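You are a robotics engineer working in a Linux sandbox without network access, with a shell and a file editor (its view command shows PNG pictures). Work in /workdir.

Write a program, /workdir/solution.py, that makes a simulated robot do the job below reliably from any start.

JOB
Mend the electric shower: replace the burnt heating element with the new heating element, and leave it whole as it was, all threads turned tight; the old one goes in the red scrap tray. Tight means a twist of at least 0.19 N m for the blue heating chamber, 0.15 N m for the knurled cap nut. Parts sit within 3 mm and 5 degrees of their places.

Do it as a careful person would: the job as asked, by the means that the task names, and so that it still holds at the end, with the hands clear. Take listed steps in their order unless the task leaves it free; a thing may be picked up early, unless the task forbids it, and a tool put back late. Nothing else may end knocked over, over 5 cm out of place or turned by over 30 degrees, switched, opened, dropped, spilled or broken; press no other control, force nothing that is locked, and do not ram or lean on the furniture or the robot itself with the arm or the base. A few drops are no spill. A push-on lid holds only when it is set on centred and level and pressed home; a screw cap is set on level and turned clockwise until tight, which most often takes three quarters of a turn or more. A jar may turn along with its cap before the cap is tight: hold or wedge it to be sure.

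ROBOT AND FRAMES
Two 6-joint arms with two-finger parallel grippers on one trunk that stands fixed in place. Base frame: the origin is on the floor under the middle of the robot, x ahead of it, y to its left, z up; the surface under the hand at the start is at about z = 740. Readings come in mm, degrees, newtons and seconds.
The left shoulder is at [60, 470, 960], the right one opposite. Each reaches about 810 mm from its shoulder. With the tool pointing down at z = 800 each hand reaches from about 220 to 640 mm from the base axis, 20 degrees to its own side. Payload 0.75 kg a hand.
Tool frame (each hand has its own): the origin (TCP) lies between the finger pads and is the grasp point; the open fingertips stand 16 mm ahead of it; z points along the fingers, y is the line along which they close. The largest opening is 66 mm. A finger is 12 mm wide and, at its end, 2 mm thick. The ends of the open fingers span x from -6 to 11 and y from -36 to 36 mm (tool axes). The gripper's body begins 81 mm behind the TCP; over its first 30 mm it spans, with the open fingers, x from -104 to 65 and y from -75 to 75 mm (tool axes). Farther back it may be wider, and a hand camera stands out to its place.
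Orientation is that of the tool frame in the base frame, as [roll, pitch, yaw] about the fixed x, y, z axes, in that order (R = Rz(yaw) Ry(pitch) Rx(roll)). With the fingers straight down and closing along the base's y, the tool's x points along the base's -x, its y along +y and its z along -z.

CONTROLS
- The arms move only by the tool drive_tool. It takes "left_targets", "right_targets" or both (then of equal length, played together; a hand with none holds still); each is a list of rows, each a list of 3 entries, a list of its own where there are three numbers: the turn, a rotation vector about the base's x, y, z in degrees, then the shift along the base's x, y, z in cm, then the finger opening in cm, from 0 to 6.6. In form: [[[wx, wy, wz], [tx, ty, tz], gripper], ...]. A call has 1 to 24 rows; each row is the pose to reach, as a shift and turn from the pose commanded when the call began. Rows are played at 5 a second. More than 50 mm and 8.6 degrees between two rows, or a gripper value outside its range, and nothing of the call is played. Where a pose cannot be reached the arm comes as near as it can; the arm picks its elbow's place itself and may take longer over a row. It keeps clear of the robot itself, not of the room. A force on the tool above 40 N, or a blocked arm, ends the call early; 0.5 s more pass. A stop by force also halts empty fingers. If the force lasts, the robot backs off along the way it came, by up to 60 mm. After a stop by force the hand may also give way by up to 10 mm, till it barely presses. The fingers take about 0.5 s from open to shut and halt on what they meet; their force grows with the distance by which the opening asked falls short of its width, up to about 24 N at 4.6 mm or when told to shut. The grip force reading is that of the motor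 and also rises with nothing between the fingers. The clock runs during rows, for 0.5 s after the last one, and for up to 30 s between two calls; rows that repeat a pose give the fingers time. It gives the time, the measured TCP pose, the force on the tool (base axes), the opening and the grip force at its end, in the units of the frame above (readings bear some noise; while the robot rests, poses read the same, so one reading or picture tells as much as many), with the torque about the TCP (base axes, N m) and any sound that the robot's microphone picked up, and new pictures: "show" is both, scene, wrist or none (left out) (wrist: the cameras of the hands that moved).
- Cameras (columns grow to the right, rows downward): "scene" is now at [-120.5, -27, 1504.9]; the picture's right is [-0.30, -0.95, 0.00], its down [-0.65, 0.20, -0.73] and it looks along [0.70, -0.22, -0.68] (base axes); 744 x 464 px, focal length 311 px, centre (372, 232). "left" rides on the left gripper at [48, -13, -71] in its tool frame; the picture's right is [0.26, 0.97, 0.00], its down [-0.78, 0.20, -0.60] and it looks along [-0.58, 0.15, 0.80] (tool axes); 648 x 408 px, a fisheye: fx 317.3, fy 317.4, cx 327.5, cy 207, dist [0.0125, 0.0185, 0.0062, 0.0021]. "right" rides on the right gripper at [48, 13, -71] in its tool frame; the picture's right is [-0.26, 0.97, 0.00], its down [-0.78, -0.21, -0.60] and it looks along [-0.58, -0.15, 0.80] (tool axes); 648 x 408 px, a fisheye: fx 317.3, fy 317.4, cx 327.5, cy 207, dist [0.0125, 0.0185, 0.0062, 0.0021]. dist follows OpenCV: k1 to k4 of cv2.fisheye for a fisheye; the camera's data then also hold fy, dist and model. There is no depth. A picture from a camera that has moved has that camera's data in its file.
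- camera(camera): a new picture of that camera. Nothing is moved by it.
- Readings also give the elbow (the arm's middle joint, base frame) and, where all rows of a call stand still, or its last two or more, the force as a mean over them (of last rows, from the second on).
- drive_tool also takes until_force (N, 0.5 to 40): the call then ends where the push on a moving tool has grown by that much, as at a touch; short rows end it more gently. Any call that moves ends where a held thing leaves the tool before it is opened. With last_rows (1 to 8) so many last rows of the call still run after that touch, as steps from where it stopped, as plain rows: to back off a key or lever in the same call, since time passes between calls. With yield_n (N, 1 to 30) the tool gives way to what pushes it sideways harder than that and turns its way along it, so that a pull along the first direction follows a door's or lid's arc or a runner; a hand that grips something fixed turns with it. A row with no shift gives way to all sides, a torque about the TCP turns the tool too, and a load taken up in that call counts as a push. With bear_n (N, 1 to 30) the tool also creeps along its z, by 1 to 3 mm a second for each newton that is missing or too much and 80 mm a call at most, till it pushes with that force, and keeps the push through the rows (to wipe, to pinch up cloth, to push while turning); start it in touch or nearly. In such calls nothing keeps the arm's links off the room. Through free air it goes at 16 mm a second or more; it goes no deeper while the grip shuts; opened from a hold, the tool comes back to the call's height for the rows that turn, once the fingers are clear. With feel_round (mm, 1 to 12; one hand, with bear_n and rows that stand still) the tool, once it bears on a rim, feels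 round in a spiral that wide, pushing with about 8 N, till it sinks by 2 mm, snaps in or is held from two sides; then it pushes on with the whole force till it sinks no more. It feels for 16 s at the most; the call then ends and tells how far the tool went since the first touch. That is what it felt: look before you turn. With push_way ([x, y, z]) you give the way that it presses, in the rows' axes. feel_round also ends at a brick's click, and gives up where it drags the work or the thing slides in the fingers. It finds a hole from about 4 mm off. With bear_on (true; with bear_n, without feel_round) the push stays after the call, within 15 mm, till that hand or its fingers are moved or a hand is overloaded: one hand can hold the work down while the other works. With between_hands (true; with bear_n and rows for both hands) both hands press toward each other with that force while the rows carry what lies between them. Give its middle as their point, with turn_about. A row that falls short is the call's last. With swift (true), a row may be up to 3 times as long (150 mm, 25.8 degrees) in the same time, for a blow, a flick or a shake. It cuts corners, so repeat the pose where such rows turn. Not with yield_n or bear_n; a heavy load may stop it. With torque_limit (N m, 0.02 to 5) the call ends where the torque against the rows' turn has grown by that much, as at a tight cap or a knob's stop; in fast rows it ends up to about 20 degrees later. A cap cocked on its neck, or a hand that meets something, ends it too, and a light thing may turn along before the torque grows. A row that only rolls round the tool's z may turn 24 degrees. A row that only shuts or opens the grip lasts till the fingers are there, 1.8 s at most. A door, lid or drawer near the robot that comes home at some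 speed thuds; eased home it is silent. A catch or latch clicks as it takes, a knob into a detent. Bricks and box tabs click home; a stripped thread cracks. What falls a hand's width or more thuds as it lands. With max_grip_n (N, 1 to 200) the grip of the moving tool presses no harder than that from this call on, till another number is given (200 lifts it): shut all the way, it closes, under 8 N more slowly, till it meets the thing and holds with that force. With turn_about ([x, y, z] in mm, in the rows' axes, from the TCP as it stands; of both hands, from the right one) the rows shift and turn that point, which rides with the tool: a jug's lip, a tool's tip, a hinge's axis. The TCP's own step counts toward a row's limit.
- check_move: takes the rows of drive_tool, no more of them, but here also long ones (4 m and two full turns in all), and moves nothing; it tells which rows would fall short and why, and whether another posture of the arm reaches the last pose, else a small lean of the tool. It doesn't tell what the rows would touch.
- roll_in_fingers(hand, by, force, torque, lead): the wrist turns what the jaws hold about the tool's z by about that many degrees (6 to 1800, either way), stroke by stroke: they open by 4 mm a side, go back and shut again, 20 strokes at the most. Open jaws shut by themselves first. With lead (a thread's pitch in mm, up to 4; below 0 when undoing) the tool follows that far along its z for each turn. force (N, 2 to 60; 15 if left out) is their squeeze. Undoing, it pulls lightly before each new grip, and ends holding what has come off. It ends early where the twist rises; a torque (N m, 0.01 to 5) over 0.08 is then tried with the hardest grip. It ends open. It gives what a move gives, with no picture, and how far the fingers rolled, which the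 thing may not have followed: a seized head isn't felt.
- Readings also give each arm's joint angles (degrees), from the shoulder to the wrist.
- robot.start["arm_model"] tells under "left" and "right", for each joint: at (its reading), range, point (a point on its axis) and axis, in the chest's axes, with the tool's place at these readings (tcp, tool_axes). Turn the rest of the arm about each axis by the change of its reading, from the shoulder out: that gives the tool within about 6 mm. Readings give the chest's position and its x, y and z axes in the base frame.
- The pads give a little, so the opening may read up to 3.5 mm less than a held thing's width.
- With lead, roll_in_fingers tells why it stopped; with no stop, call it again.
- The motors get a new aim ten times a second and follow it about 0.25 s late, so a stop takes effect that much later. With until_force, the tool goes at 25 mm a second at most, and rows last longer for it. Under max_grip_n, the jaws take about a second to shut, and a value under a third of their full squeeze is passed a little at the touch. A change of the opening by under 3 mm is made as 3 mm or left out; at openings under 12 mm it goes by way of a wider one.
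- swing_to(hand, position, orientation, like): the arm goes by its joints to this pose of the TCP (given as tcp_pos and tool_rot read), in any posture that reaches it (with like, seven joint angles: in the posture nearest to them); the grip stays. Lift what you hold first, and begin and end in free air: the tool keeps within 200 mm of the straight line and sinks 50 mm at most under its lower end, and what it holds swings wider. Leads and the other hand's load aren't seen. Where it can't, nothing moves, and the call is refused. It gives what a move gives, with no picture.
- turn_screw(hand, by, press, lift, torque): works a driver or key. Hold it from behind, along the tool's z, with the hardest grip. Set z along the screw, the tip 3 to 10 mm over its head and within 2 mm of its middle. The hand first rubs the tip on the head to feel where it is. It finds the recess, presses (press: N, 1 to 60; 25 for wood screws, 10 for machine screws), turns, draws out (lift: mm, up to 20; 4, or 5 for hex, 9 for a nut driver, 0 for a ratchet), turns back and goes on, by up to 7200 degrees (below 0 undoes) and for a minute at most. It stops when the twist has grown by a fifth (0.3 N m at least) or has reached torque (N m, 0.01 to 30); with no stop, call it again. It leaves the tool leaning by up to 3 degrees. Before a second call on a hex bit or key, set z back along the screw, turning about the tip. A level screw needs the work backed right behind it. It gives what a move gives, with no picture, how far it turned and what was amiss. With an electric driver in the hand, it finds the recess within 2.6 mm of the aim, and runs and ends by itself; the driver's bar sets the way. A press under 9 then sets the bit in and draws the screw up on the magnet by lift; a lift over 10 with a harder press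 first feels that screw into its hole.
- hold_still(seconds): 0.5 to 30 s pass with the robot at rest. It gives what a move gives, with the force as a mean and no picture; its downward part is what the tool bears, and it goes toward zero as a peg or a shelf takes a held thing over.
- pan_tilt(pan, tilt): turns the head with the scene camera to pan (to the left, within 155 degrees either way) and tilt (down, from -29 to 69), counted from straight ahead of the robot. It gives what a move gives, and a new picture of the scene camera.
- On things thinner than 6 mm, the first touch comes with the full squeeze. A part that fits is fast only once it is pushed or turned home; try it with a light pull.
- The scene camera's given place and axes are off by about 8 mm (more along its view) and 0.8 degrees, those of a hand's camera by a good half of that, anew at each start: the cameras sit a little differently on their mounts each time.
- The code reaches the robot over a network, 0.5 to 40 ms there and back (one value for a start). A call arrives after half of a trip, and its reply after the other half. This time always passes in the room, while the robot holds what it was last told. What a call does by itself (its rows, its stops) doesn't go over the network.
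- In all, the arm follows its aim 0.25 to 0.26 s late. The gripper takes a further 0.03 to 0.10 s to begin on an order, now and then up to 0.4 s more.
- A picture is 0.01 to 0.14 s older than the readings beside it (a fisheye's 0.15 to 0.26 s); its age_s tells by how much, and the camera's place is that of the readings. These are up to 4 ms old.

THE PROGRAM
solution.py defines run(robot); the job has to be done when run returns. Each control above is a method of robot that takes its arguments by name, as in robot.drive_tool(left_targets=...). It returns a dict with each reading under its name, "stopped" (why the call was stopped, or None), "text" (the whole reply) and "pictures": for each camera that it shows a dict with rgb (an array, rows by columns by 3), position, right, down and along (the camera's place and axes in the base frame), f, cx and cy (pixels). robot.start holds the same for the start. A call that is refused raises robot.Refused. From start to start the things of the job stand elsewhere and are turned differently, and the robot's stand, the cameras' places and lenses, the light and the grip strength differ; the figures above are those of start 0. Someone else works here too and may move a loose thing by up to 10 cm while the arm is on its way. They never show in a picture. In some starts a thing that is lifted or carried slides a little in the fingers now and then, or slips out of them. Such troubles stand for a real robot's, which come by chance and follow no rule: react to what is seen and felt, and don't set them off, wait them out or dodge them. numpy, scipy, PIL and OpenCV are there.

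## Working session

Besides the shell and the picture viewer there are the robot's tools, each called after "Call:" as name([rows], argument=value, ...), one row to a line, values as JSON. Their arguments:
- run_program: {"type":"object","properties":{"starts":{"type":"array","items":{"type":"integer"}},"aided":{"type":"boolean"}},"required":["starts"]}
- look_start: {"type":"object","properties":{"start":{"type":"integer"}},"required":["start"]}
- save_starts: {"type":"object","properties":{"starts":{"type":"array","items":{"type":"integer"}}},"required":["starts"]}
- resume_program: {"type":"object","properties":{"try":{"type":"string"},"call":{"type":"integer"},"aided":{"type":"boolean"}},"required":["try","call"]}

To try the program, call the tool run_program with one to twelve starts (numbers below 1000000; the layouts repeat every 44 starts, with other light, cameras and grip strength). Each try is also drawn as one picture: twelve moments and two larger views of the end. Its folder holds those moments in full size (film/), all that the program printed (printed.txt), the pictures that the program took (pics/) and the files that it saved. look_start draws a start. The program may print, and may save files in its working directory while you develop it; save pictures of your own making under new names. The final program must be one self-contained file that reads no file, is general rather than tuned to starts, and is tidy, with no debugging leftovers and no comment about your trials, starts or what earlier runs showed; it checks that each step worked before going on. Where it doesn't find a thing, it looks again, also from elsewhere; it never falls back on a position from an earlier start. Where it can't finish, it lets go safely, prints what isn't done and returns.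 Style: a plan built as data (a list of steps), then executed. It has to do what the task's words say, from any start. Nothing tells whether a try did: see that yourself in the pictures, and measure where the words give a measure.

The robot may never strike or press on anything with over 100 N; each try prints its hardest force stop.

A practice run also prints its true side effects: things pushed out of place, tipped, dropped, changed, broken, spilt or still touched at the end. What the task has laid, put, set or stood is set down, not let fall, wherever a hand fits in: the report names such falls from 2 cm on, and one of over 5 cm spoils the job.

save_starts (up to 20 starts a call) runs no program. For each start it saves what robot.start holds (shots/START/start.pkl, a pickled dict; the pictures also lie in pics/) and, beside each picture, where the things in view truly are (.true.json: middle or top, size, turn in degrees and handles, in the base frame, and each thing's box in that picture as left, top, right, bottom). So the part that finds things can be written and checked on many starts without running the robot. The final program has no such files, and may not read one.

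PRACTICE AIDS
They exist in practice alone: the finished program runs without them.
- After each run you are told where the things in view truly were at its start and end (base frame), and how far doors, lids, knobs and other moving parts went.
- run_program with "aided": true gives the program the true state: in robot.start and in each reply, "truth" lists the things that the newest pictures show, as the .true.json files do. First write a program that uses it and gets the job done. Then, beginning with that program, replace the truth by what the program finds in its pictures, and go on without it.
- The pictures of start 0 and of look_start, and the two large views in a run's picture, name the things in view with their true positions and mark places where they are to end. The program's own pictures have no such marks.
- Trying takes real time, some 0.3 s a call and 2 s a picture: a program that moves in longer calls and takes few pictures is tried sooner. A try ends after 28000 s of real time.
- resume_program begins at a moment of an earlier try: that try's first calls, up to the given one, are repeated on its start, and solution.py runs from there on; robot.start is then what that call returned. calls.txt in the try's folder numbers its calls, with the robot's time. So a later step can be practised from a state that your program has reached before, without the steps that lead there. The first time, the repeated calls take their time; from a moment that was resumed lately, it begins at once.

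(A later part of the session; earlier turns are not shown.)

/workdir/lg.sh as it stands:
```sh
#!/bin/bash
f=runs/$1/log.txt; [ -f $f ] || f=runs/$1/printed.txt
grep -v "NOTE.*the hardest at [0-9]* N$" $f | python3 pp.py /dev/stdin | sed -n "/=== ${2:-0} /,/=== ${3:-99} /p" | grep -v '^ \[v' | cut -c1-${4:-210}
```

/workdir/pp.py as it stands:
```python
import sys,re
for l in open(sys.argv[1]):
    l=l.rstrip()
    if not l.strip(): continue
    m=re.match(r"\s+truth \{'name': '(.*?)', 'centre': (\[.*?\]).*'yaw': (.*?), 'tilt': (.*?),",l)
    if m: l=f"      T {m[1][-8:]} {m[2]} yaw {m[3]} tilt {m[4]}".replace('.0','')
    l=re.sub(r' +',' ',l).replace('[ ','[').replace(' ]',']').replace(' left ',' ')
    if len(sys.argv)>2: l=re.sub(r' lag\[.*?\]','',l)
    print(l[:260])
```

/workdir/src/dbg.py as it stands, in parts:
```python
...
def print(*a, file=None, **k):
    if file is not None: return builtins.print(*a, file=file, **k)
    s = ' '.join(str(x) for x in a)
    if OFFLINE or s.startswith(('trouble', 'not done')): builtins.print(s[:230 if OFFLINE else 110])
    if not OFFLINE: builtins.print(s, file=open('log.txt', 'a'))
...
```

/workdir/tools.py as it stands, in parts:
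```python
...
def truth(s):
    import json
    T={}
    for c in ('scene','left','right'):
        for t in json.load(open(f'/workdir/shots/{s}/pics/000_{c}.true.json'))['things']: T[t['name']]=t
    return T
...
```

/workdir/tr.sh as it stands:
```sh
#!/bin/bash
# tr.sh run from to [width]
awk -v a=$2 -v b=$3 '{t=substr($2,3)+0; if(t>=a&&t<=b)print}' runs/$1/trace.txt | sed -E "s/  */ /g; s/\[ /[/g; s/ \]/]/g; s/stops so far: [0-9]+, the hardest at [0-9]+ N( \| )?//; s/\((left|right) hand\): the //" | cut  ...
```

View /workdir/m.png

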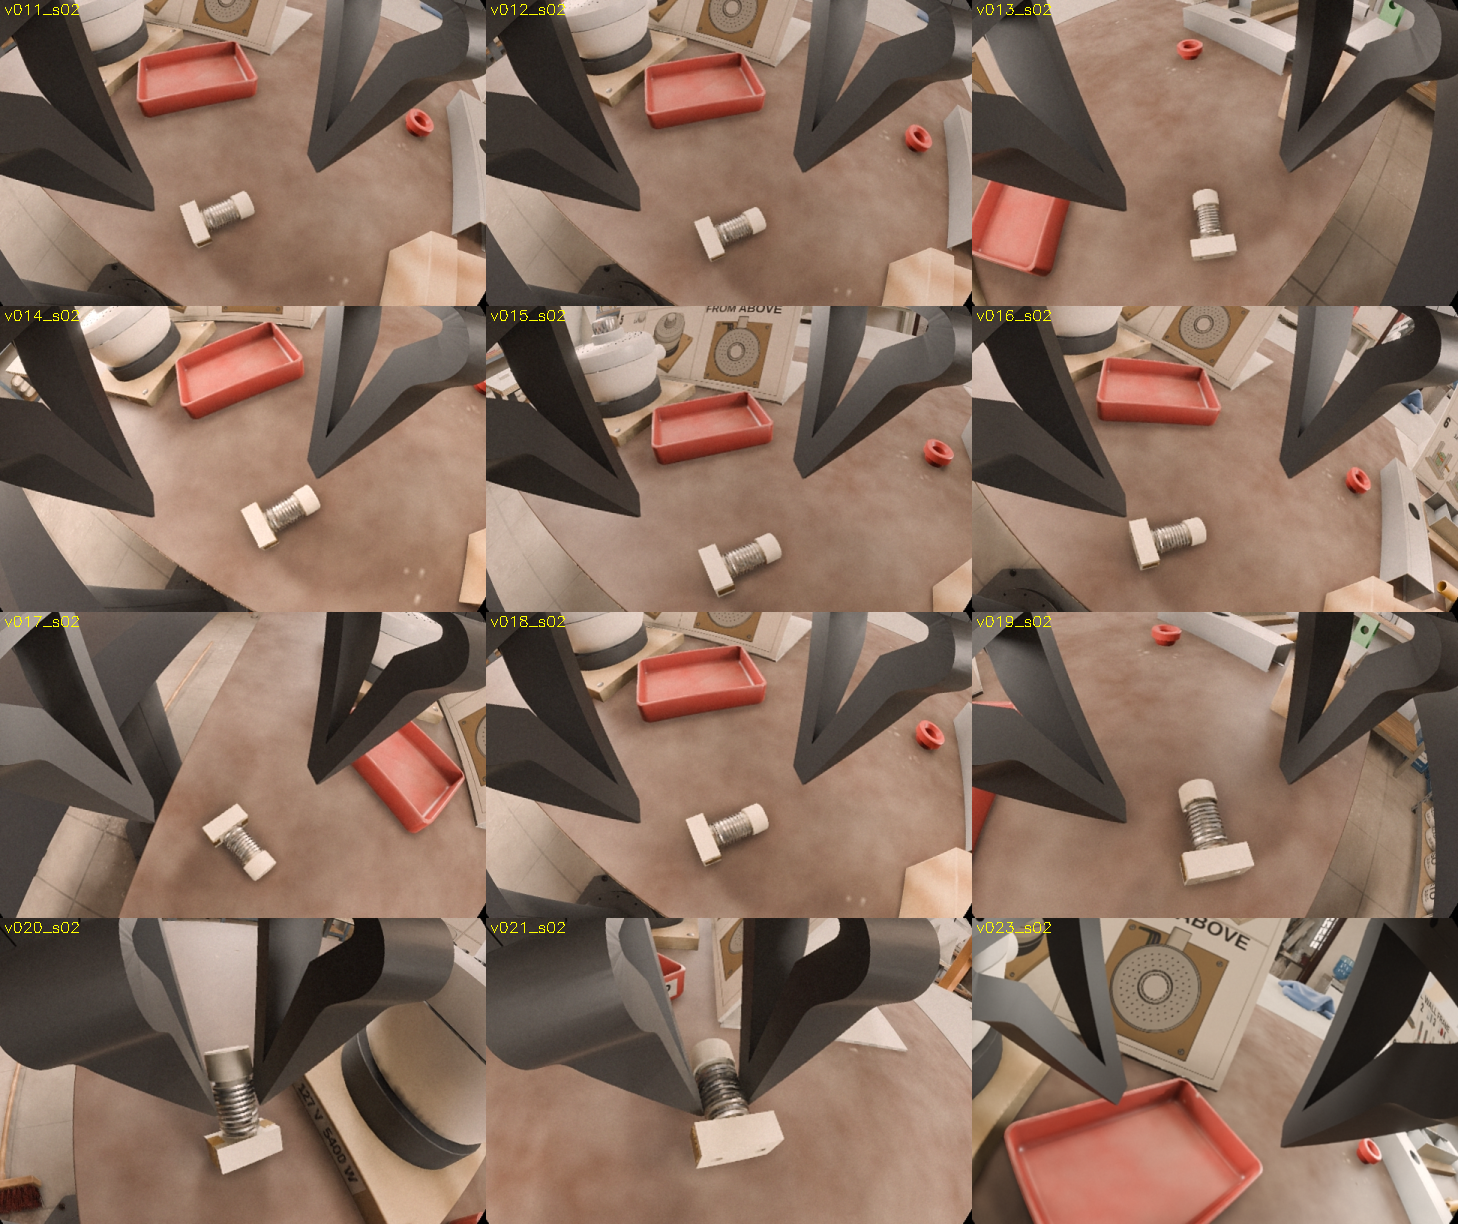

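```bash
cd /workdir && cat runs/019_start6/printed.txt; ./lg.sh 019_start6 0 4 190 | head -70
```

```text
trouble (stand the new element ready): the left arm was stopped in row 24 (left hand): the force on the tool p
trouble (stand the new element ready): the new element slipped from the fingers
trouble (stand the new element ready): the left arm was stopped in row 9 (left hand): the force on the tool pa
trouble (stand the new element ready): the new element is nowhere to be seen
trouble (take off the cap nut): the left arm was stopped in row 3 (left hand): the held thing left the tool; t
trouble (take off the spray plate): the left arm was stopped in row 7 (left hand): the force on the tool chang
trouble (plug in the new element): no hand can get at the new element
trouble (plug in the new element): the new element is nowhere to be seen
trouble (plug in the new element): the new element is nowhere to be seen
trouble (plug in the new element): the new element is nowhere to be seen
trouble (plug in the new element): no hand can get at the new element
not done: plug in the new element; screw on the heating chamber; set on the spray plate; screw on the cap nut;
=== 0 find the shower: call 0 t=None cpu=0
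shower [(0.62, array([279.75, 268.02]), 0.71), (0.36, array([497.23, 102.35]), 0.13), (0.53, array([492.54, 421.96]), 0.1)]
tray 0.87 [424. 104.] 85.0
done: find the shower
=== 1 measure the shower: call 3 t=4.4 cpu=2
 sight spray plate p[265.17 252.93 816.6] z[0.01 0.03 1.] yaw-13.9
 sight spray plate p[261.71 255.77 816.14] z[0.02 0.03 1.] yaw-13.9
 sight spray plate p[263.25 256.97 814.01] z[0.02 0.02 1.] yaw-14.0
 sight spray plate p[266.49 253.91 817.57] z[0.01 0.03 1.] yaw-13.7
 sight spray plate p[266.34 252.25 818.91] z[0. 0.03 1.] yaw-13.6
 sight spray plate p[267.51 256.14 816.38] z[0.01 0.02 1.] yaw-13.8
 sight spray plate p[264.75 254.8 816.24] z[0.01 0.03 1.] yaw-13.8
cal [-0. -0.07 0.17 -1.86 0.45 0.32 1.7 2.12 -4.93 0.13 0.22 -0.02 3.08 11.71 -0.45] [0.72 0.36 0.69 0.62 0.38 0.37] 7
shower at p[268.45 265.37 821.] z[0. 0. 1.] yaw-14.3 shift [-11.31 -2.64 0.]
tray 0.87 [414. 102.] 85.0
done: measure the shower
=== 2 stand the new element ready: call 30 t=None cpu=3
tray 0.87 [414. 102.] 85.0
patches [(array([288., 52.]), 0.87, array([0.13, 0.21, 0.23], dtype=float32)), (array([538., 218.]), 1.17, array([0.24, 0.33, 0.37], dtype=float32)), (array([454., 326.]), 1.22, array([0.25,
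 sight new element [0.72, 0.73, 0.38, 0.38] p[292.87 65.43 748.69] z[-0.7 -0.71 0.02] yaw-44.8
 choose new element 67.5 ('left', 25, 'p[273.78 42.83 760.35] z[-0.15 0.15 -0.98] yaw45.2', 36.0)
 sight new element [0.72, 0.43, 0.73] p[293.23 65.16 747.45] z[-0.71 -0.71 0.02] yaw-45.2
 gripped t=61.5 p[273.85 43.05 758.61] tilt[-8.45 8.54] F[1.1 -2. -1.6] T[-0.02 0.03 0.05] w16.3
 T grey spray plate [269.0, 262.0, 840.0] yaw -45.0 tilt 0
 T new heating element [275.0, 45.0, 749.0] yaw -46.0 tilt 89
 T knurled cap nut [269.0, 262.0, 868.0] yaw -45.0 tilt 0
 T red scrap tray [402.0, 97.0, 752.0] yaw -3.0 tilt 0
 sight new element [0.79] p[315.24 671.44 780.61] z[0.09 1. 0.01] yaw175.1
 hold changed by [-0.05 -0.34 -1.36 -1.18 0.54 -0.37]
 set down [316.26 702.47 758.41] t=84.0 p[317.61 703.31 756.84] tilt[13.8 -0.47] F[-6. -4. 20.9] T[-0.28 0.24 -0.13] w16.3
 T new heating element [323.0, 693.0, 749.0] yaw 175.0 tilt 89
 choose new element 44.0 ('left', 25, 'p[320.24 707.49 756.23] z[-0.02 -0.26 -0.97] yaw-94.8', 36.0)
 sight new element [0.74, 0.72, 0.71] p[318.04 673.86 748.32] z[0.07 1. 0.02] yaw175.8
 gripped t=96.1 p[320.78 708.17 755.08] tilt[-1.14 -14.64] F[0.1 -1.2 4.6] T[-0.07 -0.02 0.08] w16.4
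 T new heating element [324.0, 694.0, 749.0] yaw 175.0 tilt 89
 sight new element [0.73] p[315.36 670.4 777.7] z[0.08 1. -0.02] yaw175.2
 hold changed by [-0.3 -0.08 -0.39 -0.02 1.67 0.02]
 set down [318.84 707.01 755.92] t=103.3 p[318.56 706.03 754.61] tilt[-1.01 -13.22] F[-6.8 -6.2 18.6] T[-0.22 0.28 0.05] w16.6
 T new heating element [322.0, 692.0, 749.0] yaw 174.0 tilt 89
 choose new element 9.8 ('left', 0, 'p[319.54 716.85 756.97] z[-0.06 -0.7 -0.71] yaw85.2', 38.0)
 sight new element [0.75, 0.37, 0.47] p[315.79 672.71 747.71] z[0.09 1. 0.02] yaw174.6
 gripped t=123.3 p[319.71 717.91 756.83] tilt[-3.62 -40.5] F[0.2 1.2 2.] T[-0.09 0.07 -0.05] w16.6
 NOTE 130.5 stopped in row 24 (left hand): the force on the tool passed its limit at 41 N (the readings are from after the stop); the commanded pose is now the measured one
trouble (stand the new element ready): the arm was stopped in row 24 (left hand): the force on the tool passed its limit at 41 N (the readings are from after the stop); the commanded pose is
 NOTE 133.4 heard: thud | stopped in row 9 (left hand): the arm was blocked; the commanded pose is now the measured one
 while setting down: the arm was stopped in row 9 (left hand): the arm was blocked; the commanded pose is now the measured one
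trouble (stand the new element ready): the new element slipped from the fingers
tray 0.87 [394. 88.] 95.0
patches [(array([376., 502.]), 0.87, array([-0.04, 0.02, 0.02], dtype=float32)), (array([472., 698.]), 1.42, array([0.12, 0.2 , 0.23], dtype=float32)), (array([632., 544.]), 1.51, array([0.1
 NOTE 141.7 stopped in row 9 (left hand): the force on the tool passed its limit at 40 N (the readings are from after the stop); the commanded pose is now the measured one
trouble (stand the new element ready): the arm was stopped in row 9 (left hand): the force on the tool passed its limit at 40 N (the readings are from after the stop); the commanded pose is 
 NOTE 145.5 heard: thud, thud
tray 0.87 [394. 88.] 95.0
patches [(array([376., 502.]), 0.83, array([-0.02, 0.05, 0.05], dtype=float32)), (array([474., 698.]), 1.36, array([0.12, 0.2 , 0.23], dtype=float32)), (array([592., 582.]), 1.4, array([0.21
 sight new element [0.33, 0.3, 0.3, 0.35] p[371.45 489.79 740.08] z[-0. 0. 1.] yaw84.7
 sight new element [0.03, 0.05, 0.02, 0.02] p[240.83 549.14 755.36] z[-0.79 -0.6 -0.11] yaw36.9
 sight new element [0.31, 0.38, 0.35, 0.34] p[292.53 325.67 740.14] z[0. -0. 1.] yaw36.2
 sight new element [0.1, 0.08, 0.03, 0.06] p[256.25 362.13 754.89] z[-0.68 0.72 -0.11] yaw-46.7
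 sight new element [0.09, 0.2, 0.06, 0.12] p[344.7 393.1 754.76] z[0.48 -0.87 -0.11] yaw118.8
 sight new element [0.04, 0.01, 0.03, 0.01] p[220.9 605.43 755.45] z[-0.48 -0.87 -0.11] yaw60.9
trouble (stand the new element ready): the new element is nowhere to be seen
tray 0.87 [394. 88.] 95.0
patches [(array([376., 502.]), 0.84, array([-0.02, 0.05, 0.05], dtype=float32)), (array([388., 378.]), 0.92, array([0.14, 0.21, 0.24], dtype=float32)), (array([386., 378.]), 0.93, array([0.1
 sight new element [0.31, 0.34, 0.34, 0.3] p[368.26 488.94 748.8] z[0.98 0.2 0.02] yaw101.3
 sight new element [0.19, 0.18, 0.17, 0.14] p[356.64 352.57 748.1] z[0.9 0.43 0.02] yaw115.5
 sight new element [0.17, 0.18, 0.19, 0.19] p[356.13 352.93 747.79] z[0.91 0.42 0.02] yaw115.0
 sight new element [0.03, 0.06, 0.03, 0.02] p[240.62 550.68 755.26] z[-0.79 -0.6 -0.11] yaw37.3
 sight new element [0.28, 0.29, 0.44, 0.3] p[293.22 325.23 740.03] z[0. -0. 1.] yaw32.9
 choose new element inf None
done: stand the new element ready
```

View /workdir/runs/019_start6/film.png

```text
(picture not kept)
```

```bash
cd /workdir && ./tr.sh 019_start6 120 134 200; cat t3.py; python3 t3.py 019_start6; python3 -c "
from tools import *
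T=truth(6)
for k,t in T.items(): print(k,t.get('centre'),t.get('size'),t.get('yaw'))
"
```

```text
#80 t=120.7 l n3 p[320.42 718.44 768.3] z[-0.06 -0.7 -0.71] j[-54.9 47.3 87. 22.5 86.3 -159.4] lag[-0.19 1.87 -0.24 -0.1 0.55 0.4] F[1.6 3.1 -2.5] T[-0.02 0.05 -0.06] w36.4 
#81 t=122.4 l n6 p[320.24 717.49 756.73] z[-0.06 -0.71 -0.71] j[-54.9 48.8 86.8 22.7 85.1 -159.8] lag[-0.17 -0.04 0.8 0.01 0.54 0.45] F[-3.8 -3. 9.5] T[0.01 0.16 0.01] w36.8 
#82 t=123.3 l n2 p[319.71 717.91 756.83] z[-0.06 -0.71 -0.7] j[-55. 48.9 86.7 22.6 85.3 -159.9] lag[-0.06 1.23 0.21 -0.02 0.26 -0.12] F[0.2 1.2 2.] T[-0.09 0.07 -0.05] w16.6 
#83 t=124.9 l n5 p[319.88 718.21 771.49] z[-0.06 -0.71 -0.7] j[-55. 46.9 87.2 22.6 86.7 -159.3] lag[-0.08 2.06 -0.11 -0.02 -0.19 -0.12] F[0.9 2.5 -1.8] T[0.06 -0.02 0.05] w16.6 
#84 t=130.5 l n24 p[458.54 358.28 956.92] z[-0.59 0.14 -0.79] j[15.1 39.9 57.2 3.1 120.1 -65.6] lag[0. 0. 0. 0. 0. 0.] F[-0.4 0.9 -1.3] T[-0.01 0.07 -0.07] w17.8 stopped in row 24 force on the tool pa
#85 t=131.2 l n1 p[458.57 358.17 956.93] z[-0.59 0.14 -0.79] j[15.1 39.8 57.2 3.2 120. -65.6] lag[0.01 1.14 0.32 0.1 0.05 0.01] F[1.1 1.3 -1.7] T[-0.04 0.2 -0.02] w17.8 
#86 t=133.4 l n19 p[461.55 339.23 1005.08] z[-0.34 0.51 -0.79] j[26.4 35.9 55.1 -19.3 120.7 -57.8] lag[0. 0. 0. 0. 0. 0.] F[-5.1 5.7 4.6] T[-0.94 0.71 -0.1] w12.1 heard: thud | stopped in row 9 arm wa
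from tools import *
import time
ims=[]
for r in sys.argv[1:]:
    job=loadjob(f'runs/{r}/state_02.pkl'); v=lvs(f'runs/{r}/v*_s01.pkl')[-1]
    t=time.time(); job.bench.read(v); print(r,time.time()-t)
    b=job.bench
    im=sample(v.rgb,v.pixels(on_cells(BENCH)))[:,:,::-1].copy()
    h=cv2.applyColorMap(np.uint8(b.heights/275*255),cv2.COLORMAP_JET)
    im=np.where((b.heights>0)[...,None],im//2+h//2,im); im[b.bare]=im[b.bare]//2+np.array([60,60,60],np.uint8)
    im[b.hidden]=im[b.hidden]//2
    ims.append(im[::-1,::-1].copy())
grid(ims,2)
019_start6 0.1973731517791748
grey spray plate [269.0, 262.0, 840.0] [120.0, 120.0, 37.0] -45.0
new heating element [275.0, 45.0, 749.0] [28.0, 18.0, 46.0] -46.0
knurled cap nut [269.0, 262.0, 868.0] [36.0, 36.0, 19.0] -45.0
scrap None [79.0, 114.0] -3.0
leaflet [476.0, 413.0, 873.0] [420.0, 193.0, 265.0] -53.0
head track [686.0, -318.0, 755.0] [250.0, 54.0, 30.0] -47.0
notched timber block [502.0, -134.0, 765.0] [108.0, 46.0, 50.0] -41.0
red scrap tray [402.0, 97.0, 752.0] [85.0, 120.0, 24.0] -3.0
```

View /workdir/m.png

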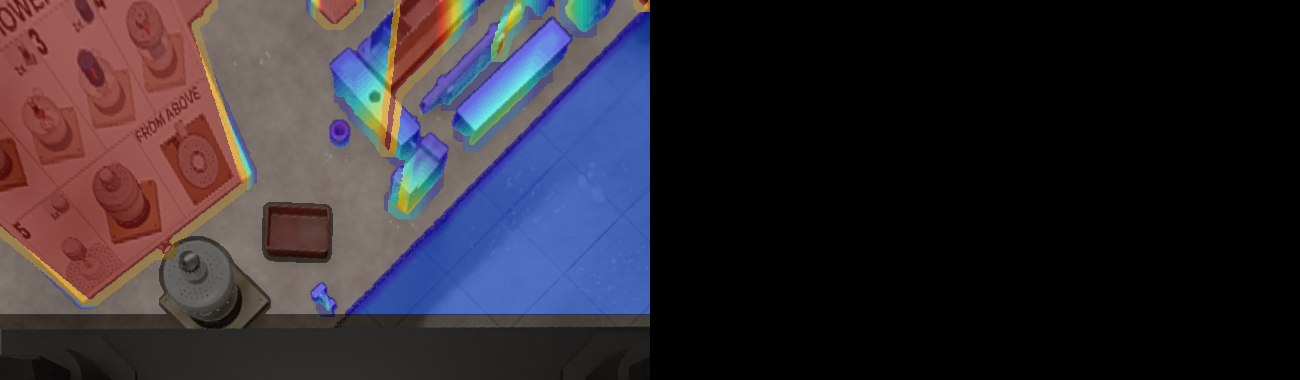

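```bash
cd /workdir && for s in 17 5; do echo "#### $s"; cat runs/019_start$s/printed.txt; done; ./lg.sh 019_start17 2 6 200 | head -70
```

```text
#### 17
trouble (stand the new element ready): the fingers missed the new element
trouble (take off the spray plate): the spray plate slipped from the fingers
trouble (take off the heating chamber): the left arm was stopped in row 5 (left hand): the force on the tool c
trouble (take off the heating chamber): the left arm was stopped in row 4 (left hand): the force on the tool c
trouble (take off the heating chamber): the left arm was stopped in row 2 (left hand): the force on the tool c
trouble (take off the heating chamber): the left arm was stopped in row 4 (left hand): the force on the tool c
trouble (take off the heating chamber): the left arm was stopped in row 5 (left hand): the force on the tool c
not done: take off the heating chamber; see how the burnt element sits; put the burnt element in the scrap tra
#### 5
trouble (stand the new element ready): the fingers missed the new element
trouble (take off the cap nut): the cap nut slipped from the fingers
trouble (take off the spray plate): the left arm was stopped in row 6 (left hand): the force on the tool chang
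trouble (take off the spray plate): the left arm was stopped in row 6 (left hand): the force on the tool chang
trouble (take off the spray plate): the left arm was stopped in row 6 (left hand): the force on the tool chang
trouble (take off the spray plate): the left arm was stopped in row 6 (left hand): the force on the tool chang
trouble (take off the spray plate): the left arm was stopped in row 6 (left hand): the force on the tool chang
not done: take off the spray plate; take off the heating chamber; see how the burnt element sits; put the burn
=== 2 stand the new element ready: call 31 t=None cpu=3
tray 0.84 [352. -270.] 85.0
patches [(array([298., -138.]), 0.72, array([0.14, 0.21, 0.25], dtype=float32)), (array([572., -180.]), 1.17, array([0.23, 0.33, 0.36], dtype=float32)), (array([510., 210.]), 1.18, array([0.21, 0.3 , 
 sight new element [0.76, 0.47, 0.65, 0.56] p[310.87 -125.98 748.36] z[-0.92 -0.4 0.02] yaw-66.5
 choose new element 126.6 ('right', 45, 'p[291.4 -136.85 759.43] z[-0.53 -0.03 -0.85] yaw-149.7', 36.0)
 sight new element [0.83] p[315.86 -124.48 746.81] z[-0.94 -0.35 0.02] yaw-69.6
 sight new element [0.76] p[313.89 -126.2 746.61] z[-0.94 -0.35 -0.] yaw-69.5
 sight new element [0.74] p[315.98 -122.29 746.82] z[-0.93 -0.36 0.02] yaw-69.0
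 sight new element [0.75] p[316.92 -124.7 746.67] z[-0.93 -0.35 0.04] yaw-69.3
 sight new element [0.77] p[317.6 -126.66 746.68] z[-0.94 -0.35 0.02] yaw-69.8
 sight new element [0.78] p[315.82 -122.15 747.29] z[-0.94 -0.35 0.02] yaw-69.7
 sight new element [0.75] p[316.69 -124.91 746.37] z[-0.94 -0.34 0.02] yaw-70.0
cal right [0. 0.04 -0.02 -0.94 -0.61 -0.15 0.47 2.22 -1.9 -0.02 0.07 -0.01 3. 0.97 0.83] [0.57 0.4 0.57 0.39 0.9 0.31] 7
 choose new element 125.6 ('right', 45, 'p[298.21 -133.84 758.11] z[-0.18 0.47 -0.87] yaw-68.8', 66.0)
 sight new element [0.75, 0.76, 0.74] p[320.31 -122.88 748.96] z[-0.94 -0.35 0.03] yaw-69.3
 NOTE 107.7 stopped in row 2 (right hand): the force on the tool passed its limit at 40 N (the readings are from after the stop); the commanded pose is now the measured one
trouble (stand the new element ready): the fingers missed the new element
 choose new element 109.7 ('right', 45, 'p[299.66 -133.29 758.81] z[-0.18 0.47 -0.87] yaw-69.3', 66.0)
 sight new element [0.72, 0.71, 0.7] p[318.95 -123.66 748.96] z[-0.93 -0.36 0.02] yaw-69.0
 gripped t=126.2 right p[297.63 -132.87 760.14] tilt[-10.58 26.6] F[0.4 0. -0.2] T[-0.02 0. 0.04] w45.1
 T grey spray plate [375.0, -5.0, 840.0] yaw -90.0 tilt 0
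 T new heating element [292.0, -130.0, 749.0] yaw -66.0 tilt 89
 T knurled cap nut [375.0, -5.0, 868.0] yaw -90.0 tilt 0
 T red scrap tray [353.0, -262.0, 752.0] yaw -1.0 tilt 0
 sight new element [0.63] p[336.17 141.15 776.28] z[-0.78 0.63 0.02] yaw-128.7
 hold changed by [0.52 -0.43 1.53 -0.29 -0.89 -0.74]
 set down [316.9 155.29 759.45] t=141.5 right p[318.47 158.29 760.78] tilt[17.96 22.24] F[-2.4 -6.9 7.6] T[0.14 0.11 0.09] w45.1
 T new heating element [312.0, 161.0, 749.0] yaw -127.0 tilt 89
 choose new element 37.2 ('left', 25, 'p[318.42 159.95 756.] z[0. -0. -1.] yaw140.7', 36.0)
 sight new element [0.79, 0.77, 0.78] p[329.14 140.47 748.43] z[-0.78 0.63 0.01] yaw-128.9
 gripped t=162.7 p[309.97 154.19 755.84] tilt[0.28 -0.41] F[-0.7 0.1 2.2] T[0.15 0.07 0.07] w16.2
 T new heating element [311.0, 159.0, 750.0] yaw -127.0 tilt 89
 sight new element [0.76] p[300.28 123.24 777.08] z[0.74 0.67 0.05] yaw132.1
 hold changed by [-0.5 0.31 -1.07 0.35 1.78 -1.52]
 set down [318.56 138.87 754.91] t=172.1 p[317.77 140.13 756.01] tilt[-1.8 -1.5] F[-6.2 7.5 14.] T[0.31 0.06 0.06] w16.2
 T new heating element [318.0, 145.0, 750.0] yaw 131.0 tilt 90
 choose new element 13.3 ('left', 0, 'p[333.83 153.54 756.97] z[-0.54 -0.46 -0.71] yaw40.7', 38.0)
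 sight new element [0.83, 0.52, 0.5] p[298.59 126.98 747.97] z[0.77 0.64 0.03] yaw130.0
 gripped t=184.5 p[332.69 155.16 758.06] tilt[-31.43 -26.29] F[-1.8 -1.5 0.7] T[-0.02 0.05 0.02] w16.3
 T new heating element [316.0, 146.0, 750.0] yaw 130.0 tilt 89
 T blue heating chamber [375.0, -5.0, 828.0] yaw -90.0 tilt 0
 sight new element [0.72] p[387.86 137.13 767.31] z[-0.01 0.02 1.] yaw101.1
 hold changed by [-0.31 -0.11 0.41 -0. 1.12 -1.33]
 set down [382.23 136.5 784.94] t=195.5 p[383.26 136.51 786.01] tilt[37.99 6.6] F[-2.7 3. 11.] T[0.01 0.02 0.06] w16.3
 T new heating element [391.0, 146.0, 763.0] yaw 99.0 tilt 2
done: stand the new element ready
=== 3 take off the cap nut: call 126 t=198.4 cpu=27
 pulled 0.2 t=213.6 p[372.53 -9.86 878.82] tilt[-0.39 0.82] F[1.5 -2.5 -25.6] T[-0.22 -0.2 -0.05] w34.5
 T new heating element [391.0, 146.0, 763.0] yaw 99.0 tilt 0
 T knurled cap nut [375.0, -5.0, 869.0] yaw -129.0 tilt 0
 pulled 3.3 t=226.9 p[372.75 -9.18 884.38] tilt[-0.62 0.48] F[1.4 -0.6 -21.9] T[-0.1 -0.12 0.02] w34.9
 T knurled cap nut [375.0, -5.0, 871.0] yaw -170.0 tilt 0
 pulled 0.2 t=240.1 p[373.03 -10.06 881.53] tilt[-0.36 0.43] F[2.2 -3.8 -26.9] T[-0.15 -0.33 -0.05] w33.8
 T knurled cap nut [375.0, -5.0, 872.0] yaw 150.0 tilt 0
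 pulled 0.4 t=253.4 p[372.97 -10.4 882.87] tilt[-0.86 0.66] F[1.8 -3.1 -26.6] T[-0.14 -0.29 -0.03] w34.7
 T knurled cap nut [375.0, -5.0, 873.0] yaw 110.0 tilt 0
 pulled 3.9 t=266.9 p[372.78 -9.4 888.37] tilt[-0.43 0.4] F[0.7 -0.6 -21.5] T[-0.1 -0.14 0.01] w34.9
 T knurled cap nut [375.0, -5.0, 874.0] yaw 68.0 tilt 0
 pulled 0.4 t=280.2 p[373.07 -10.32 885.51] tilt[-0.78 0.51] F[1.5 -2.6 -26.6] T[-0.1 -0.35 0.] w33.8
 T knurled cap nut [375.0, -5.0, 876.0] yaw 28.0 tilt 0
 pulled 11.5 t=293.4 p[373.05 -10.95 898.1] tilt[-0.32 0.07] F[-0.1 -0.2 -2.5] T[-0.05 -0.06 -0.05] w34.5
 T knurled cap nut [375.0, -4.0, 889.0] yaw -12.0 tilt 0
 sight cap nut [0.84] p[317.62 138.62 769.53] z[-0. 0. 1.] yaw20.4
 hold changed by [-0.53 0.2 0.03 -0.04 0.12 -0.]
 set down [319.3 137.56 759.59] t=312.2 p[319.72 137.37 758.68] tilt[0.33 0.06] F[-3. 3.6 17.4] T[0.01 0.16 -0.03] w34.5
 T knurled cap nut [320.0, 143.0, 750.0] yaw 48.0 tilt 0
done: take off the cap nut
=== 4 take off the spray plate: call 189 t=315.6 cpu=28
 choose spray plate 28.3 ('left', 0, 'p[373.23 -10.5 862.] z[0. 0. -1.] yaw119.3', 62)
 sight spray plate p[373.04 -10.8 821.24] z[-0. -0. 1.] yaw-0.7
```

```bash
cd /workdir && ./lg.sh 019_start5 3 5 200 | head -40
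```

```text
=== 3 take off the cap nut: call 85 t=114.9 cpu=6
 pulled 2.3 t=132.3 p[427.57 52.38 878.74] tilt[-0.72 1.06] F[4. -5.3 -21.2] T[-0.01 -0.14 0.04] w34.6
 T new heating element [426.0, 185.0, 763.0] yaw 94.0 tilt 0
 T knurled cap nut [425.0, 45.0, 869.0] yaw -134.0 tilt 0
 pulled 0.9 t=144.2 p[428.1 51.53 880.01] tilt[-1.12 0.45] F[2.8 -3.4 -27.9] T[-0.07 -0.27 0.] w33.9
 T knurled cap nut [425.0, 45.0, 870.0] yaw -173.0 tilt 0
 pulled 0.7 t=156.8 p[428.42 50.59 881.43] tilt[-0.57 -0.16] F[3.9 -4.4 -20.5] T[-0.11 -0.37 -0.03] w34.7
 T knurled cap nut [425.0, 45.0, 872.0] yaw 147.0 tilt 0
 pulled 1.5 t=167.8 p[428.64 50.62 882.39] tilt[-0.47 -0.41] F[2.8 -3. -22.1] T[-0.04 -0.32 0.05] w33.9
 T knurled cap nut [425.0, 45.0, 873.0] yaw 101.0 tilt 0
 NOTE 181.4 stopped in row 4 (left hand): the held thing the tool; the commanded pose is now the measured one
 pulled 16.0 t=181.4 p[430. 49.48 902.37] tilt[-0.02 -0.36] F[0.5 -0.9 -0.5] T[-0.02 0.03 0.02] w0.0 stopped in row 4 (left hand): the held thing the tool;
 T knurled cap nut [425.0, 45.0, 874.0] yaw 67.0 tilt 0
trouble (take off the cap nut): the cap nut slipped from the fingers
done: take off the cap nut
=== 4 take off the spray plate: call 126 t=185.3 cpu=6
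 choose spray plate 14.7 ('left', 0, 'p[428.82 50.35 862.] z[0. 0. -1.] yaw105.7', 62)
 sight spray plate p[429.22 50.47 820.91] z[0. -0. 1.] yaw0.7
trouble (take off the spray plate): the arm was stopped in row 6 (left hand): the force on the tool changed by as much as was asked; the commanded pose now lies on the row's line, as far along as the 
 choose spray plate 14.9 ('left', 0, 'p[429.26 50.41 861.91] z[0. 0. -1.] yaw105.7', 62)
 sight spray plate p[429.61 49.62 821.03] z[-0. -0. 1.] yaw1.1
trouble (take off the spray plate): the arm was stopped in row 6 (left hand): the force on the tool changed by as much as was asked; the commanded pose now lies on the row's line, as far along as the 
 choose spray plate 14.8 ('left', 0, 'p[429.6 49.59 862.03] z[0. 0. -1.] yaw106.1', 62)
 sight spray plate p[430.03 50.47 820.92] z[-0. -0. 1.] yaw-2.8
trouble (take off the spray plate): the arm was stopped in row 6 (left hand): the force on the tool changed by as much as was asked; the commanded pose now lies on the row's line, as far along as the 
 choose spray plate 14.5 ('left', 0, 'p[430.02 50.44 861.92] z[0. 0. -1.] yaw117.2', 62)
 sight spray plate p[430.12 50.57 820.98] z[0. -0. 1.] yaw-3.6
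trouble (take off the spray plate): the arm was stopped in row 6 (left hand): the force on the tool changed by as much as was asked; the commanded pose now lies on the row's line, as far along as the 
 choose spray plate 14.4 ('left', 0, 'p[430.13 50.54 861.98] z[0. 0. -1.] yaw116.4', 62)
 sight spray plate p[429.96 50.39 821.12] z[-0. -0. 1.] yaw-5.9
trouble (take off the spray plate): the arm was stopped in row 6 (left hand): the force on the tool changed by as much as was asked; the commanded pose now lies on the row's line, as far along as the 
not done: take off the spray plate; take off the heating chamber; see how the burnt element sits; put the burnt element in the scrap tray; plug in the new element; screw on the heating chamber; set on
```

```bash
cd /workdir && ./lg.sh 019_start17 4 6 220 | head -16; ./tr.sh 019_start17 316 345 240;  ./tr.sh 019_start17 103 110 240; ./tr.sh 019_start5 168 186 240; ./lg.sh 019_start5 2 3 200 | head -20
```

```text
=== 4 take off the spray plate: call 189 t=315.6 cpu=28
 choose spray plate 28.3 ('left', 0, 'p[373.23 -10.5 862.] z[0. 0. -1.] yaw119.3', 62)
 sight spray plate p[373.04 -10.8 821.24] z[-0. -0. 1.] yaw-0.7
 gripped t=328.6 p[373.41 -11.16 863.06] tilt[0.24 -0.11] F[1.5 -3.3 3.3] T[0.06 0.21 0.] w43.0
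 T knurled cap nut [319.0, 144.0, 750.0] yaw 48.0 tilt 0
 NOTE 332.3 stopped in row 5 (left hand): the held thing the tool; the commanded pose is now the measured one
trouble (take off the spray plate): the spray plate slipped from the fingers
done: take off the spray plate
=== 5 take off the heating chamber: call 203 t=336.3 cpu=28
 NOTE 348.2 stopped in row 2 (left hand): the arm was blocked (hand on something outside); the commanded pose is now the measured one
trouble (take off the heating chamber): the arm was stopped in row 5 (left hand): the force on the tool changed by as much as was asked; the commanded pose now lies on the row's line, as far along as the tool got
trouble (take off the heating chamber): the arm was stopped in row 4 (left hand): the force on the tool changed by as much as was asked; the commanded pose now lies on the row's line, as far along as the tool got
trouble (take off the heating chamber): the arm was stopped in row 2 (left hand): the force on the tool changed by as much as was asked; the commanded pose now lies on the row's line, as far along as the tool got
trouble (take off the heating chamber): the arm was stopped in row 4 (left hand): the force on the tool changed by as much as was asked; the commanded pose now lies on the row's line, as far along as the tool got
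trouble (take off the heating chamber): the arm was stopped in row 5 (left hand): the force on the tool changed by as much as was asked; the commanded pose now lies on the row's line, as far along as the tool got
not done: take off the heating chamber; see how the burnt element sits; put the burnt element in the scrap tray; plug in the new element; screw on the heating chamber; set on the spray plate; screw on the cap nut; take t
#190 t=321.0 l n24 p[371.65 0.5 895.22] z[-0.01 -0. -1.] j[56.3 48.5 44.9 -1.6 87.7 -16.8] lag[-0.29 -0.03 2.26 0.32 -1.24 -0.45] F[-3.4 4. -0.1] T[-0.05 -0.04 0.01] w53.6 
#191 t=322.3 l n4 p[372.49 -10.16 887.59] z[-0.01 -0.01 -1.] j[56.8 51.8 40.2 -1.6 88.9 -3.2] lag[-0.23 -0.01 1.43 0.31 -0.93 -0.39] F[0.8 -0.7 1.2] T[0.07 0.05 0.01] w53.6 
#192 t=323.2 l n2 p[371.98 -8.63 887.4] z[-0.01 0. -1.] j[56.8 51.9 40.1 -1.8 89.4 -3.2] lag[-0.21 0.04 2.07 0.49 -0.84 -0.39] F[-3.1 4.4 -0.2] T[-0.09 -0.04 0.] w53.6 
#193 t=324.0 l n1 p[371.97 -8.7 887.4] z[-0.01 0. -1.] j[56.8 51.9 40.1 -1.8 89.4 -3.2] lag[-0.12 0.3 0.69 0.22 -0.16 -0.22] F[-3. 3.5 -0.3] T[-0.07 -0.02 0.03] w53.6 
#195 t=324.9 l n2 p[372.66 -8.49 887.91] z[-0. 0. -1.] j[56.8 51.9 40. -2. 89.5 -3.2] lag[0.02 1.16 0.21 -0.16 0.14 -0.02] F[-0.8 1.8 -0.3] T[-0.07 -0.04 -0.03] w61.5 
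#196 t=327.2 l n7 {'until_force': 12} p[373.32 -11.25 863.42] z[0. -0. -1.] j[57. 52.8 42.9 -2.1 85.1 -2.8] lag[-0.1 0.23 -0.15 0.13 0.3 -0.03] F[1.1 -0.1 0.6] T[0.07 0.05 0.] w61.5 
#197 t=328.6 l n2 p[373.41 -11.16 863.06] z[0. -0. -1.] j[57. 52.7 43.1 -2.2 84.9 -2.7] lag[0.04 1.09 0.51 -0.04 -0.1 0.05] F[1.5 -3.3 3.3] T[0.06 0.21 0.] w43.0 
#198 t=330.4 l n6 p[373.01 -10.46 874.87] z[-0. 0. -1.] j[57. 52.7 41. -2.2 87.6 -2.8] lag[0.03 2.4 0.74 -0.03 -0.13 -0.01] F[1. -0.8 -1.8] T[-0.05 -0.07 0.01] w43.0 
#199 t=332.3 l n6 p[373.42 -11.02 913.57] z[0. 0. -1.] j[57. 52.6 33.8 -2.2 94.6 -2.8] lag[0. 0. 0. 0. 0. 0.] F[2.2 -3.2 0.8] T[0.08 0.05 -0.01] w0.0 stopped in row 5 held thing left the tool; the commanded pose is now the measured one
#200 t=333.3 l n1 p[374.26 -11.98 918.52] z[0.01 -0.01 -1.] j[56.9 52.6 32.8 -2.2 95.1 -2.8] lag[0. 1.17 -0.65 0.04 0.58 0.] F[3. -4.5 -0.2] T[0.06 0.04 0.02] w0.0 
#201 t=334.0 l n1 p[374.47 -12.13 919.61] z[0.01 -0.01 -1.] j[56.9 52.6 32.5 -2.1 95.3 -2.8] lag[-0. 1.21 0.01 0.09 0.27 -0.03] F[-1. 0.3 -0.9] T[-0.02 -0.03 -0.01] w0.0 
#202 t=334.9 l n2 p[375.15 -12.53 921.9] z[0.01 -0.01 -1.] j[56.9 52.6 32.1 -2.3 95.5 -2.9] lag[0.04 1.15 -0.11 -0.12 0.25 -0.09] F[0.4 -1.5 -1.3] T[-0.03 -0.02 -0.01] w12.1 
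#203 t=336.3 l n4 p[373.41 -9.74 964.35] z[0.03 -0.03 -1.] j[56.9 51. 27. -2.2 100.6 -2.9] lag[0.01 1.59 -0.89 -0.05 0.2 -0.13] F[2.4 -3.1 -0.1] T[-0.03 0.03 0.04] w12.1 
#204 t=341.6 l n24 p[373.04 -10.52 884.65] z[0. -0. -1.] j[57. 52. 40.3 -2.2 88.6 -159.9] lag[0.09 0.18 0.49 -0.29 -0.19 0.29] F[1. -0.6 0.9] T[0.03 0.02 0.03] w12.1 
#205 t=342.5 l n2 p[373.25 -11.13 874.19] z[0.01 -0.01 -1.] j[56.9 51.8 42.7 -2.1 85.8 -160.2] lag[0.06 -0.54 -0.01 -0.17 0.48 -0.02] F[-2. 1.3 15.] T[0.16 0.1 0.04] w12.1 
#206 t=343.4 l n2 p[373.39 -11.37 874.19] z[0.01 -0.01 -1.] j[57. 51.7 42.9 -2.1 85.6 -160.] lag[0.22 -0.65 0.17 -0.17 0.2 -0.21] F[-5.3 7.7 18.] T[0.08 0.01 -0.05] w12.1 
#207 t=344.4 l n2 p[357.62 -26.25 874.6] z[0.01 -0.03 -1.] j[59. 51.8 42.7 -1.8 84.6 -160.2] lag[2.04 1.23 0.11 0.32 -0.94 -0.22] F[-0.6 -7.1 10.2] T[0.09 -0.15 -0.14] w64.9 
#63 t=103.0 r n1 p[305.7 -149.15 784.09] z[-0.17 0.47 -0.87] j[39.1 26.4 118.2 52.7 37.4 -114.9] lag[-0.04 0.32 -0.04 -0.16 0.31 0.18] F[0.4 0.5 0.7] T[0.01 0.06 0.06] w66.0 
#65 t=104.3 r n3 p[300.8 -134.47 768.75] z[-0.18 0.47 -0.87] j[41.2 29.6 116.6 55.3 35.9 -114.9] lag[-0.42 0.37 0.61 -0.27 0.58 0.36] F[-1.8 -1.2 2.2] T[-0.01 0.03 0.04] w66.0 
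#66 t=105.2 r n2 p[300.14 -133.76 769.61] z[-0.18 0.47 -0.86] j[41.2 29.6 116.4 55.4 36.3 -115.1] lag[-0.13 0.29 0.58 -0.72 -0.11 0.64] F[-1.2 -1. 1.1] T[-0.01 -0.06 0.] w66.0 
#67 t=106.9 r n6 p[300.6 -132.6 760.68] z[-0.18 0.48 -0.86] j[41.2 31.1 116.5 58. 35.3 -118.1] lag[-0.42 -0.2 0.6 0.23 0.95 -0.16] F[-4.7 -10.2 14.1] T[-0.4 0.5 0.26] w66.0 
#68 t=107.7 r n2 p[296.72 -133.68 760.07] z[-0.19 0.47 -0.86] j[41.3 31.1 116.7 57.8 35.8 -117.7] lag[0. 0. 0. 0. 0. 0.] F[-0.9 0.5 0.6] T[0. -0.08 -0.04] w53.4 stopped in row 2 force on the tool passed its limit at 40 N (the readings are f
#69 t=108.9 r n1 p[297.26 -133.08 761.05] z[-0.19 0.48 -0.86] j[41.3 31. 116.7 58. 35.9 -118.1] lag[0. 1.05 0.3 0.21 0.09 -0.43] F[0.3 -0.3 -2.6] T[-0.02 -0.04 0.04] w45.1 
#70 t=109.8 r n2 p[298.14 -132.53 761.78] z[-0.19 0.48 -0.86] j[41.3 30.9 116.6 58.1 35.7 -118.4] lag[0.03 1.06 0.29 0.14 -0.05 -0.31] F[-0.5 -0.6 -1.9] T[-0.01 -0.1 -0.01] w57.1 
#115 t=168.8 l n1 p[429.09 50.33 882.26] z[-0.01 -0.01 -1.] j[48.4 46.7 50.9 2.6 81.3 159.7] lag[-0.04 1.07 0.5 0.18 -0.25 -0.09] F[1.3 -1.4 -0.6] T[0.01 -0.26 0.] w33.9 
#116 t=169.7 l n2 p[430.08 51.39 882.19] z[-0.01 -0.01 -1.] j[48.3 46.8 50.9 2.5 81.4 159.8] lag[-0.08 1.17 0.31 -0.08 0.13 0.05] F[2.1 -2.2 0.2] T[0.03 -0.02 -0.01] w51.8 
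#117 t=173.2 l n15 p[428.09 50.97 878.78] z[-0.01 -0.01 -1.] j[48.5 46.7 51.6 2.5 80.8 -159.6] lag[0.1 1.14 1.02 -0.09 -0.43 0.4] F[0.6 -0.9 0.3] T[0.01 -0.06 -0.03] w51.8 
#118 t=174.1 l n2 p[428.44 51.53 880.18] z[-0. 0. -1.] j[48.7 46.7 51.3 1.8 81.2 -160.2] lag[-0.15 0.15 1.5 0.16 -0.72 -0.02] F[-2.2 2.4 -0.2] T[-0.04 -0.01 0.05] w51.8 
#119 t=175.1 l n2 p[428.8 49.91 884.76] z[0. -0. -1.] j[48.7 46.7 50.4 1.9 81.9 -159.8] lag[-0.09 0.14 0.63 -0.07 -0.1 -0.01] F[-2.6 3.1 -0.2] T[-0.03 -0.05 0.] w51.8 
#120 t=176.5 l n2 p[429.25 50.28 885.03] z[-0. -0. -1.] j[48.6 46.9 50. 2. 82.3 -159.9] lag[-0.07 1.34 -0.09 0.14 0.49 -0.12] F[2.6 -1.7 1.3] T[0.03 0.12 -0.02] w34.6 
#121 t=180.0 l n15 p[428.99 50.06 886.41] z[-0. -0. -1.] j[48.6 46.8 49.9 2.1 82.4 159.3] lag[-0.07 1.38 -0.17 0.23 0.61 -0.66] F[1.4 -3.1 3.5] T[0.09 0.15 0.] w34.6 
#122 t=181.4 l n4 p[430. 49.48 902.37] z[-0. -0.01 -1.] j[48.6 46.5 47.5 2.1 84.9 159.7] lag[0. 0. 0. 0. 0. 0.] F[0.5 -0.9 -0.5] T[-0.02 0.03 0.02] w0.0 stopped in row 4 held thing left the tool; the commanded pose is now the measured one
#123 t=182.4 l n2 p[430.75 48.62 902.12] z[0. -0.01 -1.] j[48.6 46.4 47.6 2.1 84.5 159.7] lag[0.01 0.21 -0.28 -0.02 0.26 0.] F[1.4 -2.5 0.1] T[0.03 0.04 0.03] w0.0 
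#124 t=183.1 l n1 p[430.78 48.71 902.21] z[0.01 -0.01 -1.] j[48.6 46.4 47.6 2. 84.5 159.7] lag[0.04 1.14 0.33 -0.03 0.09 -0.01] F[0.4 -0.8 -1.1] T[-0.03 -0.01 -0.02] w0.0 
#125 t=184.0 l n2 p[430.95 48.73 902.64] z[0.01 -0.01 -1.] j[48.6 46.4 47.6 2. 84.5 159.7] lag[0.02 1.13 0.27 0.01 0.11 -0.02] F[0.4 -1. -1.3] T[-0.07 -0.03 -0.01] w12.0 
#126 t=185.3 l n4 p[431.63 47.53 942.01] z[0.02 -0.02 -1.] j[48.6 45.7 41.5 2. 90.4 159.8] lag[0.05 1.45 0.02 0.01 0.16 0.06] F[0.6 0.6 -1.4] T[-0.05 -0.09 -0.01] w12.0 
=== 2 stand the new element ready: call 31 t=None cpu=3
tray 0.84 [370. -168.] 55.0
patches [(array([324., 66.]), 0.73, array([0.16, 0.26, 0.3], dtype=float32)), (array([572., 134.]), 1.13, array([0.24, 0.36, 0.4], dtype=float32)), (array([536., -108.]), 1.23, array([0.26, 0.37, 0.41
 sight new element [0.72, 0.33, 0.65, 0.41] p[339.9 61.28 749.95] z[-0.98 0.19 0.02] yaw-100.7
 choose new element 43.8 ('left', 25, 'p[311.55 66.65 759.29] z[0.25 -0.05 -0.97] yaw169.3', 36.0)
 sight new element [0.69, 0.54, 0.66] p[338.57 61.14 750.41] z[-0.98 0.19 0.02] yaw-100.8
 NOTE 59.1 stopped in row 2 (left hand): the force on the tool passed its limit at 40 N (the readings are from after the stop); the commanded pose is now the measured one
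trouble (stand the new element ready): the fingers missed the new element
 choose new element 43.8 ('left', 25, 'p[310.23 66.55 759.69] z[0.25 -0.05 -0.97] yaw169.2', 36.0)
 sight new element [0.69, 0.68, 0.54] p[339.76 61. 750.49] z[-0.99 0.17 0.02] yaw-99.5
 gripped t=71.7 p[314.38 65.24 757.83] tilt[14.87 -2.6] F[-0.3 -1.2 0.5] T[0.06 -0.02 0.] w16.5
 T grey spray plate [425.0, 45.0, 840.0] yaw -90.0 tilt 0
 T new heating element [317.0, 58.0, 750.0] yaw -102.0 tilt 90
 T blue heating chamber [425.0, 45.0, 828.0] yaw -90.0 tilt 0
 T knurled cap nut [425.0, 45.0, 868.0] yaw -90.0 tilt 0
 T red scrap tray [371.0, -178.0, 752.0] yaw -37.0 tilt 0
 sight new element [0.31] p[407.15 201.3 777.97] z[0.88 0.48 0.03] yaw118.7
 sight new element [0.49, 0.61, 0.64, 0.74] p[403.38 200.62 780.54] z[0.89 0.46 0.02] yaw117.4
 hold changed by [-4.04 -0.5 -1.41 -0.08 -0.55 1.45]
 set down [431.69 212.73 755.13] t=85.9 p[432.8 212.49 758.57] tilt[-12.81 -7.04] F[-7.2 5.9 12.3] T[0.06 0.02 0.] w16.3
```

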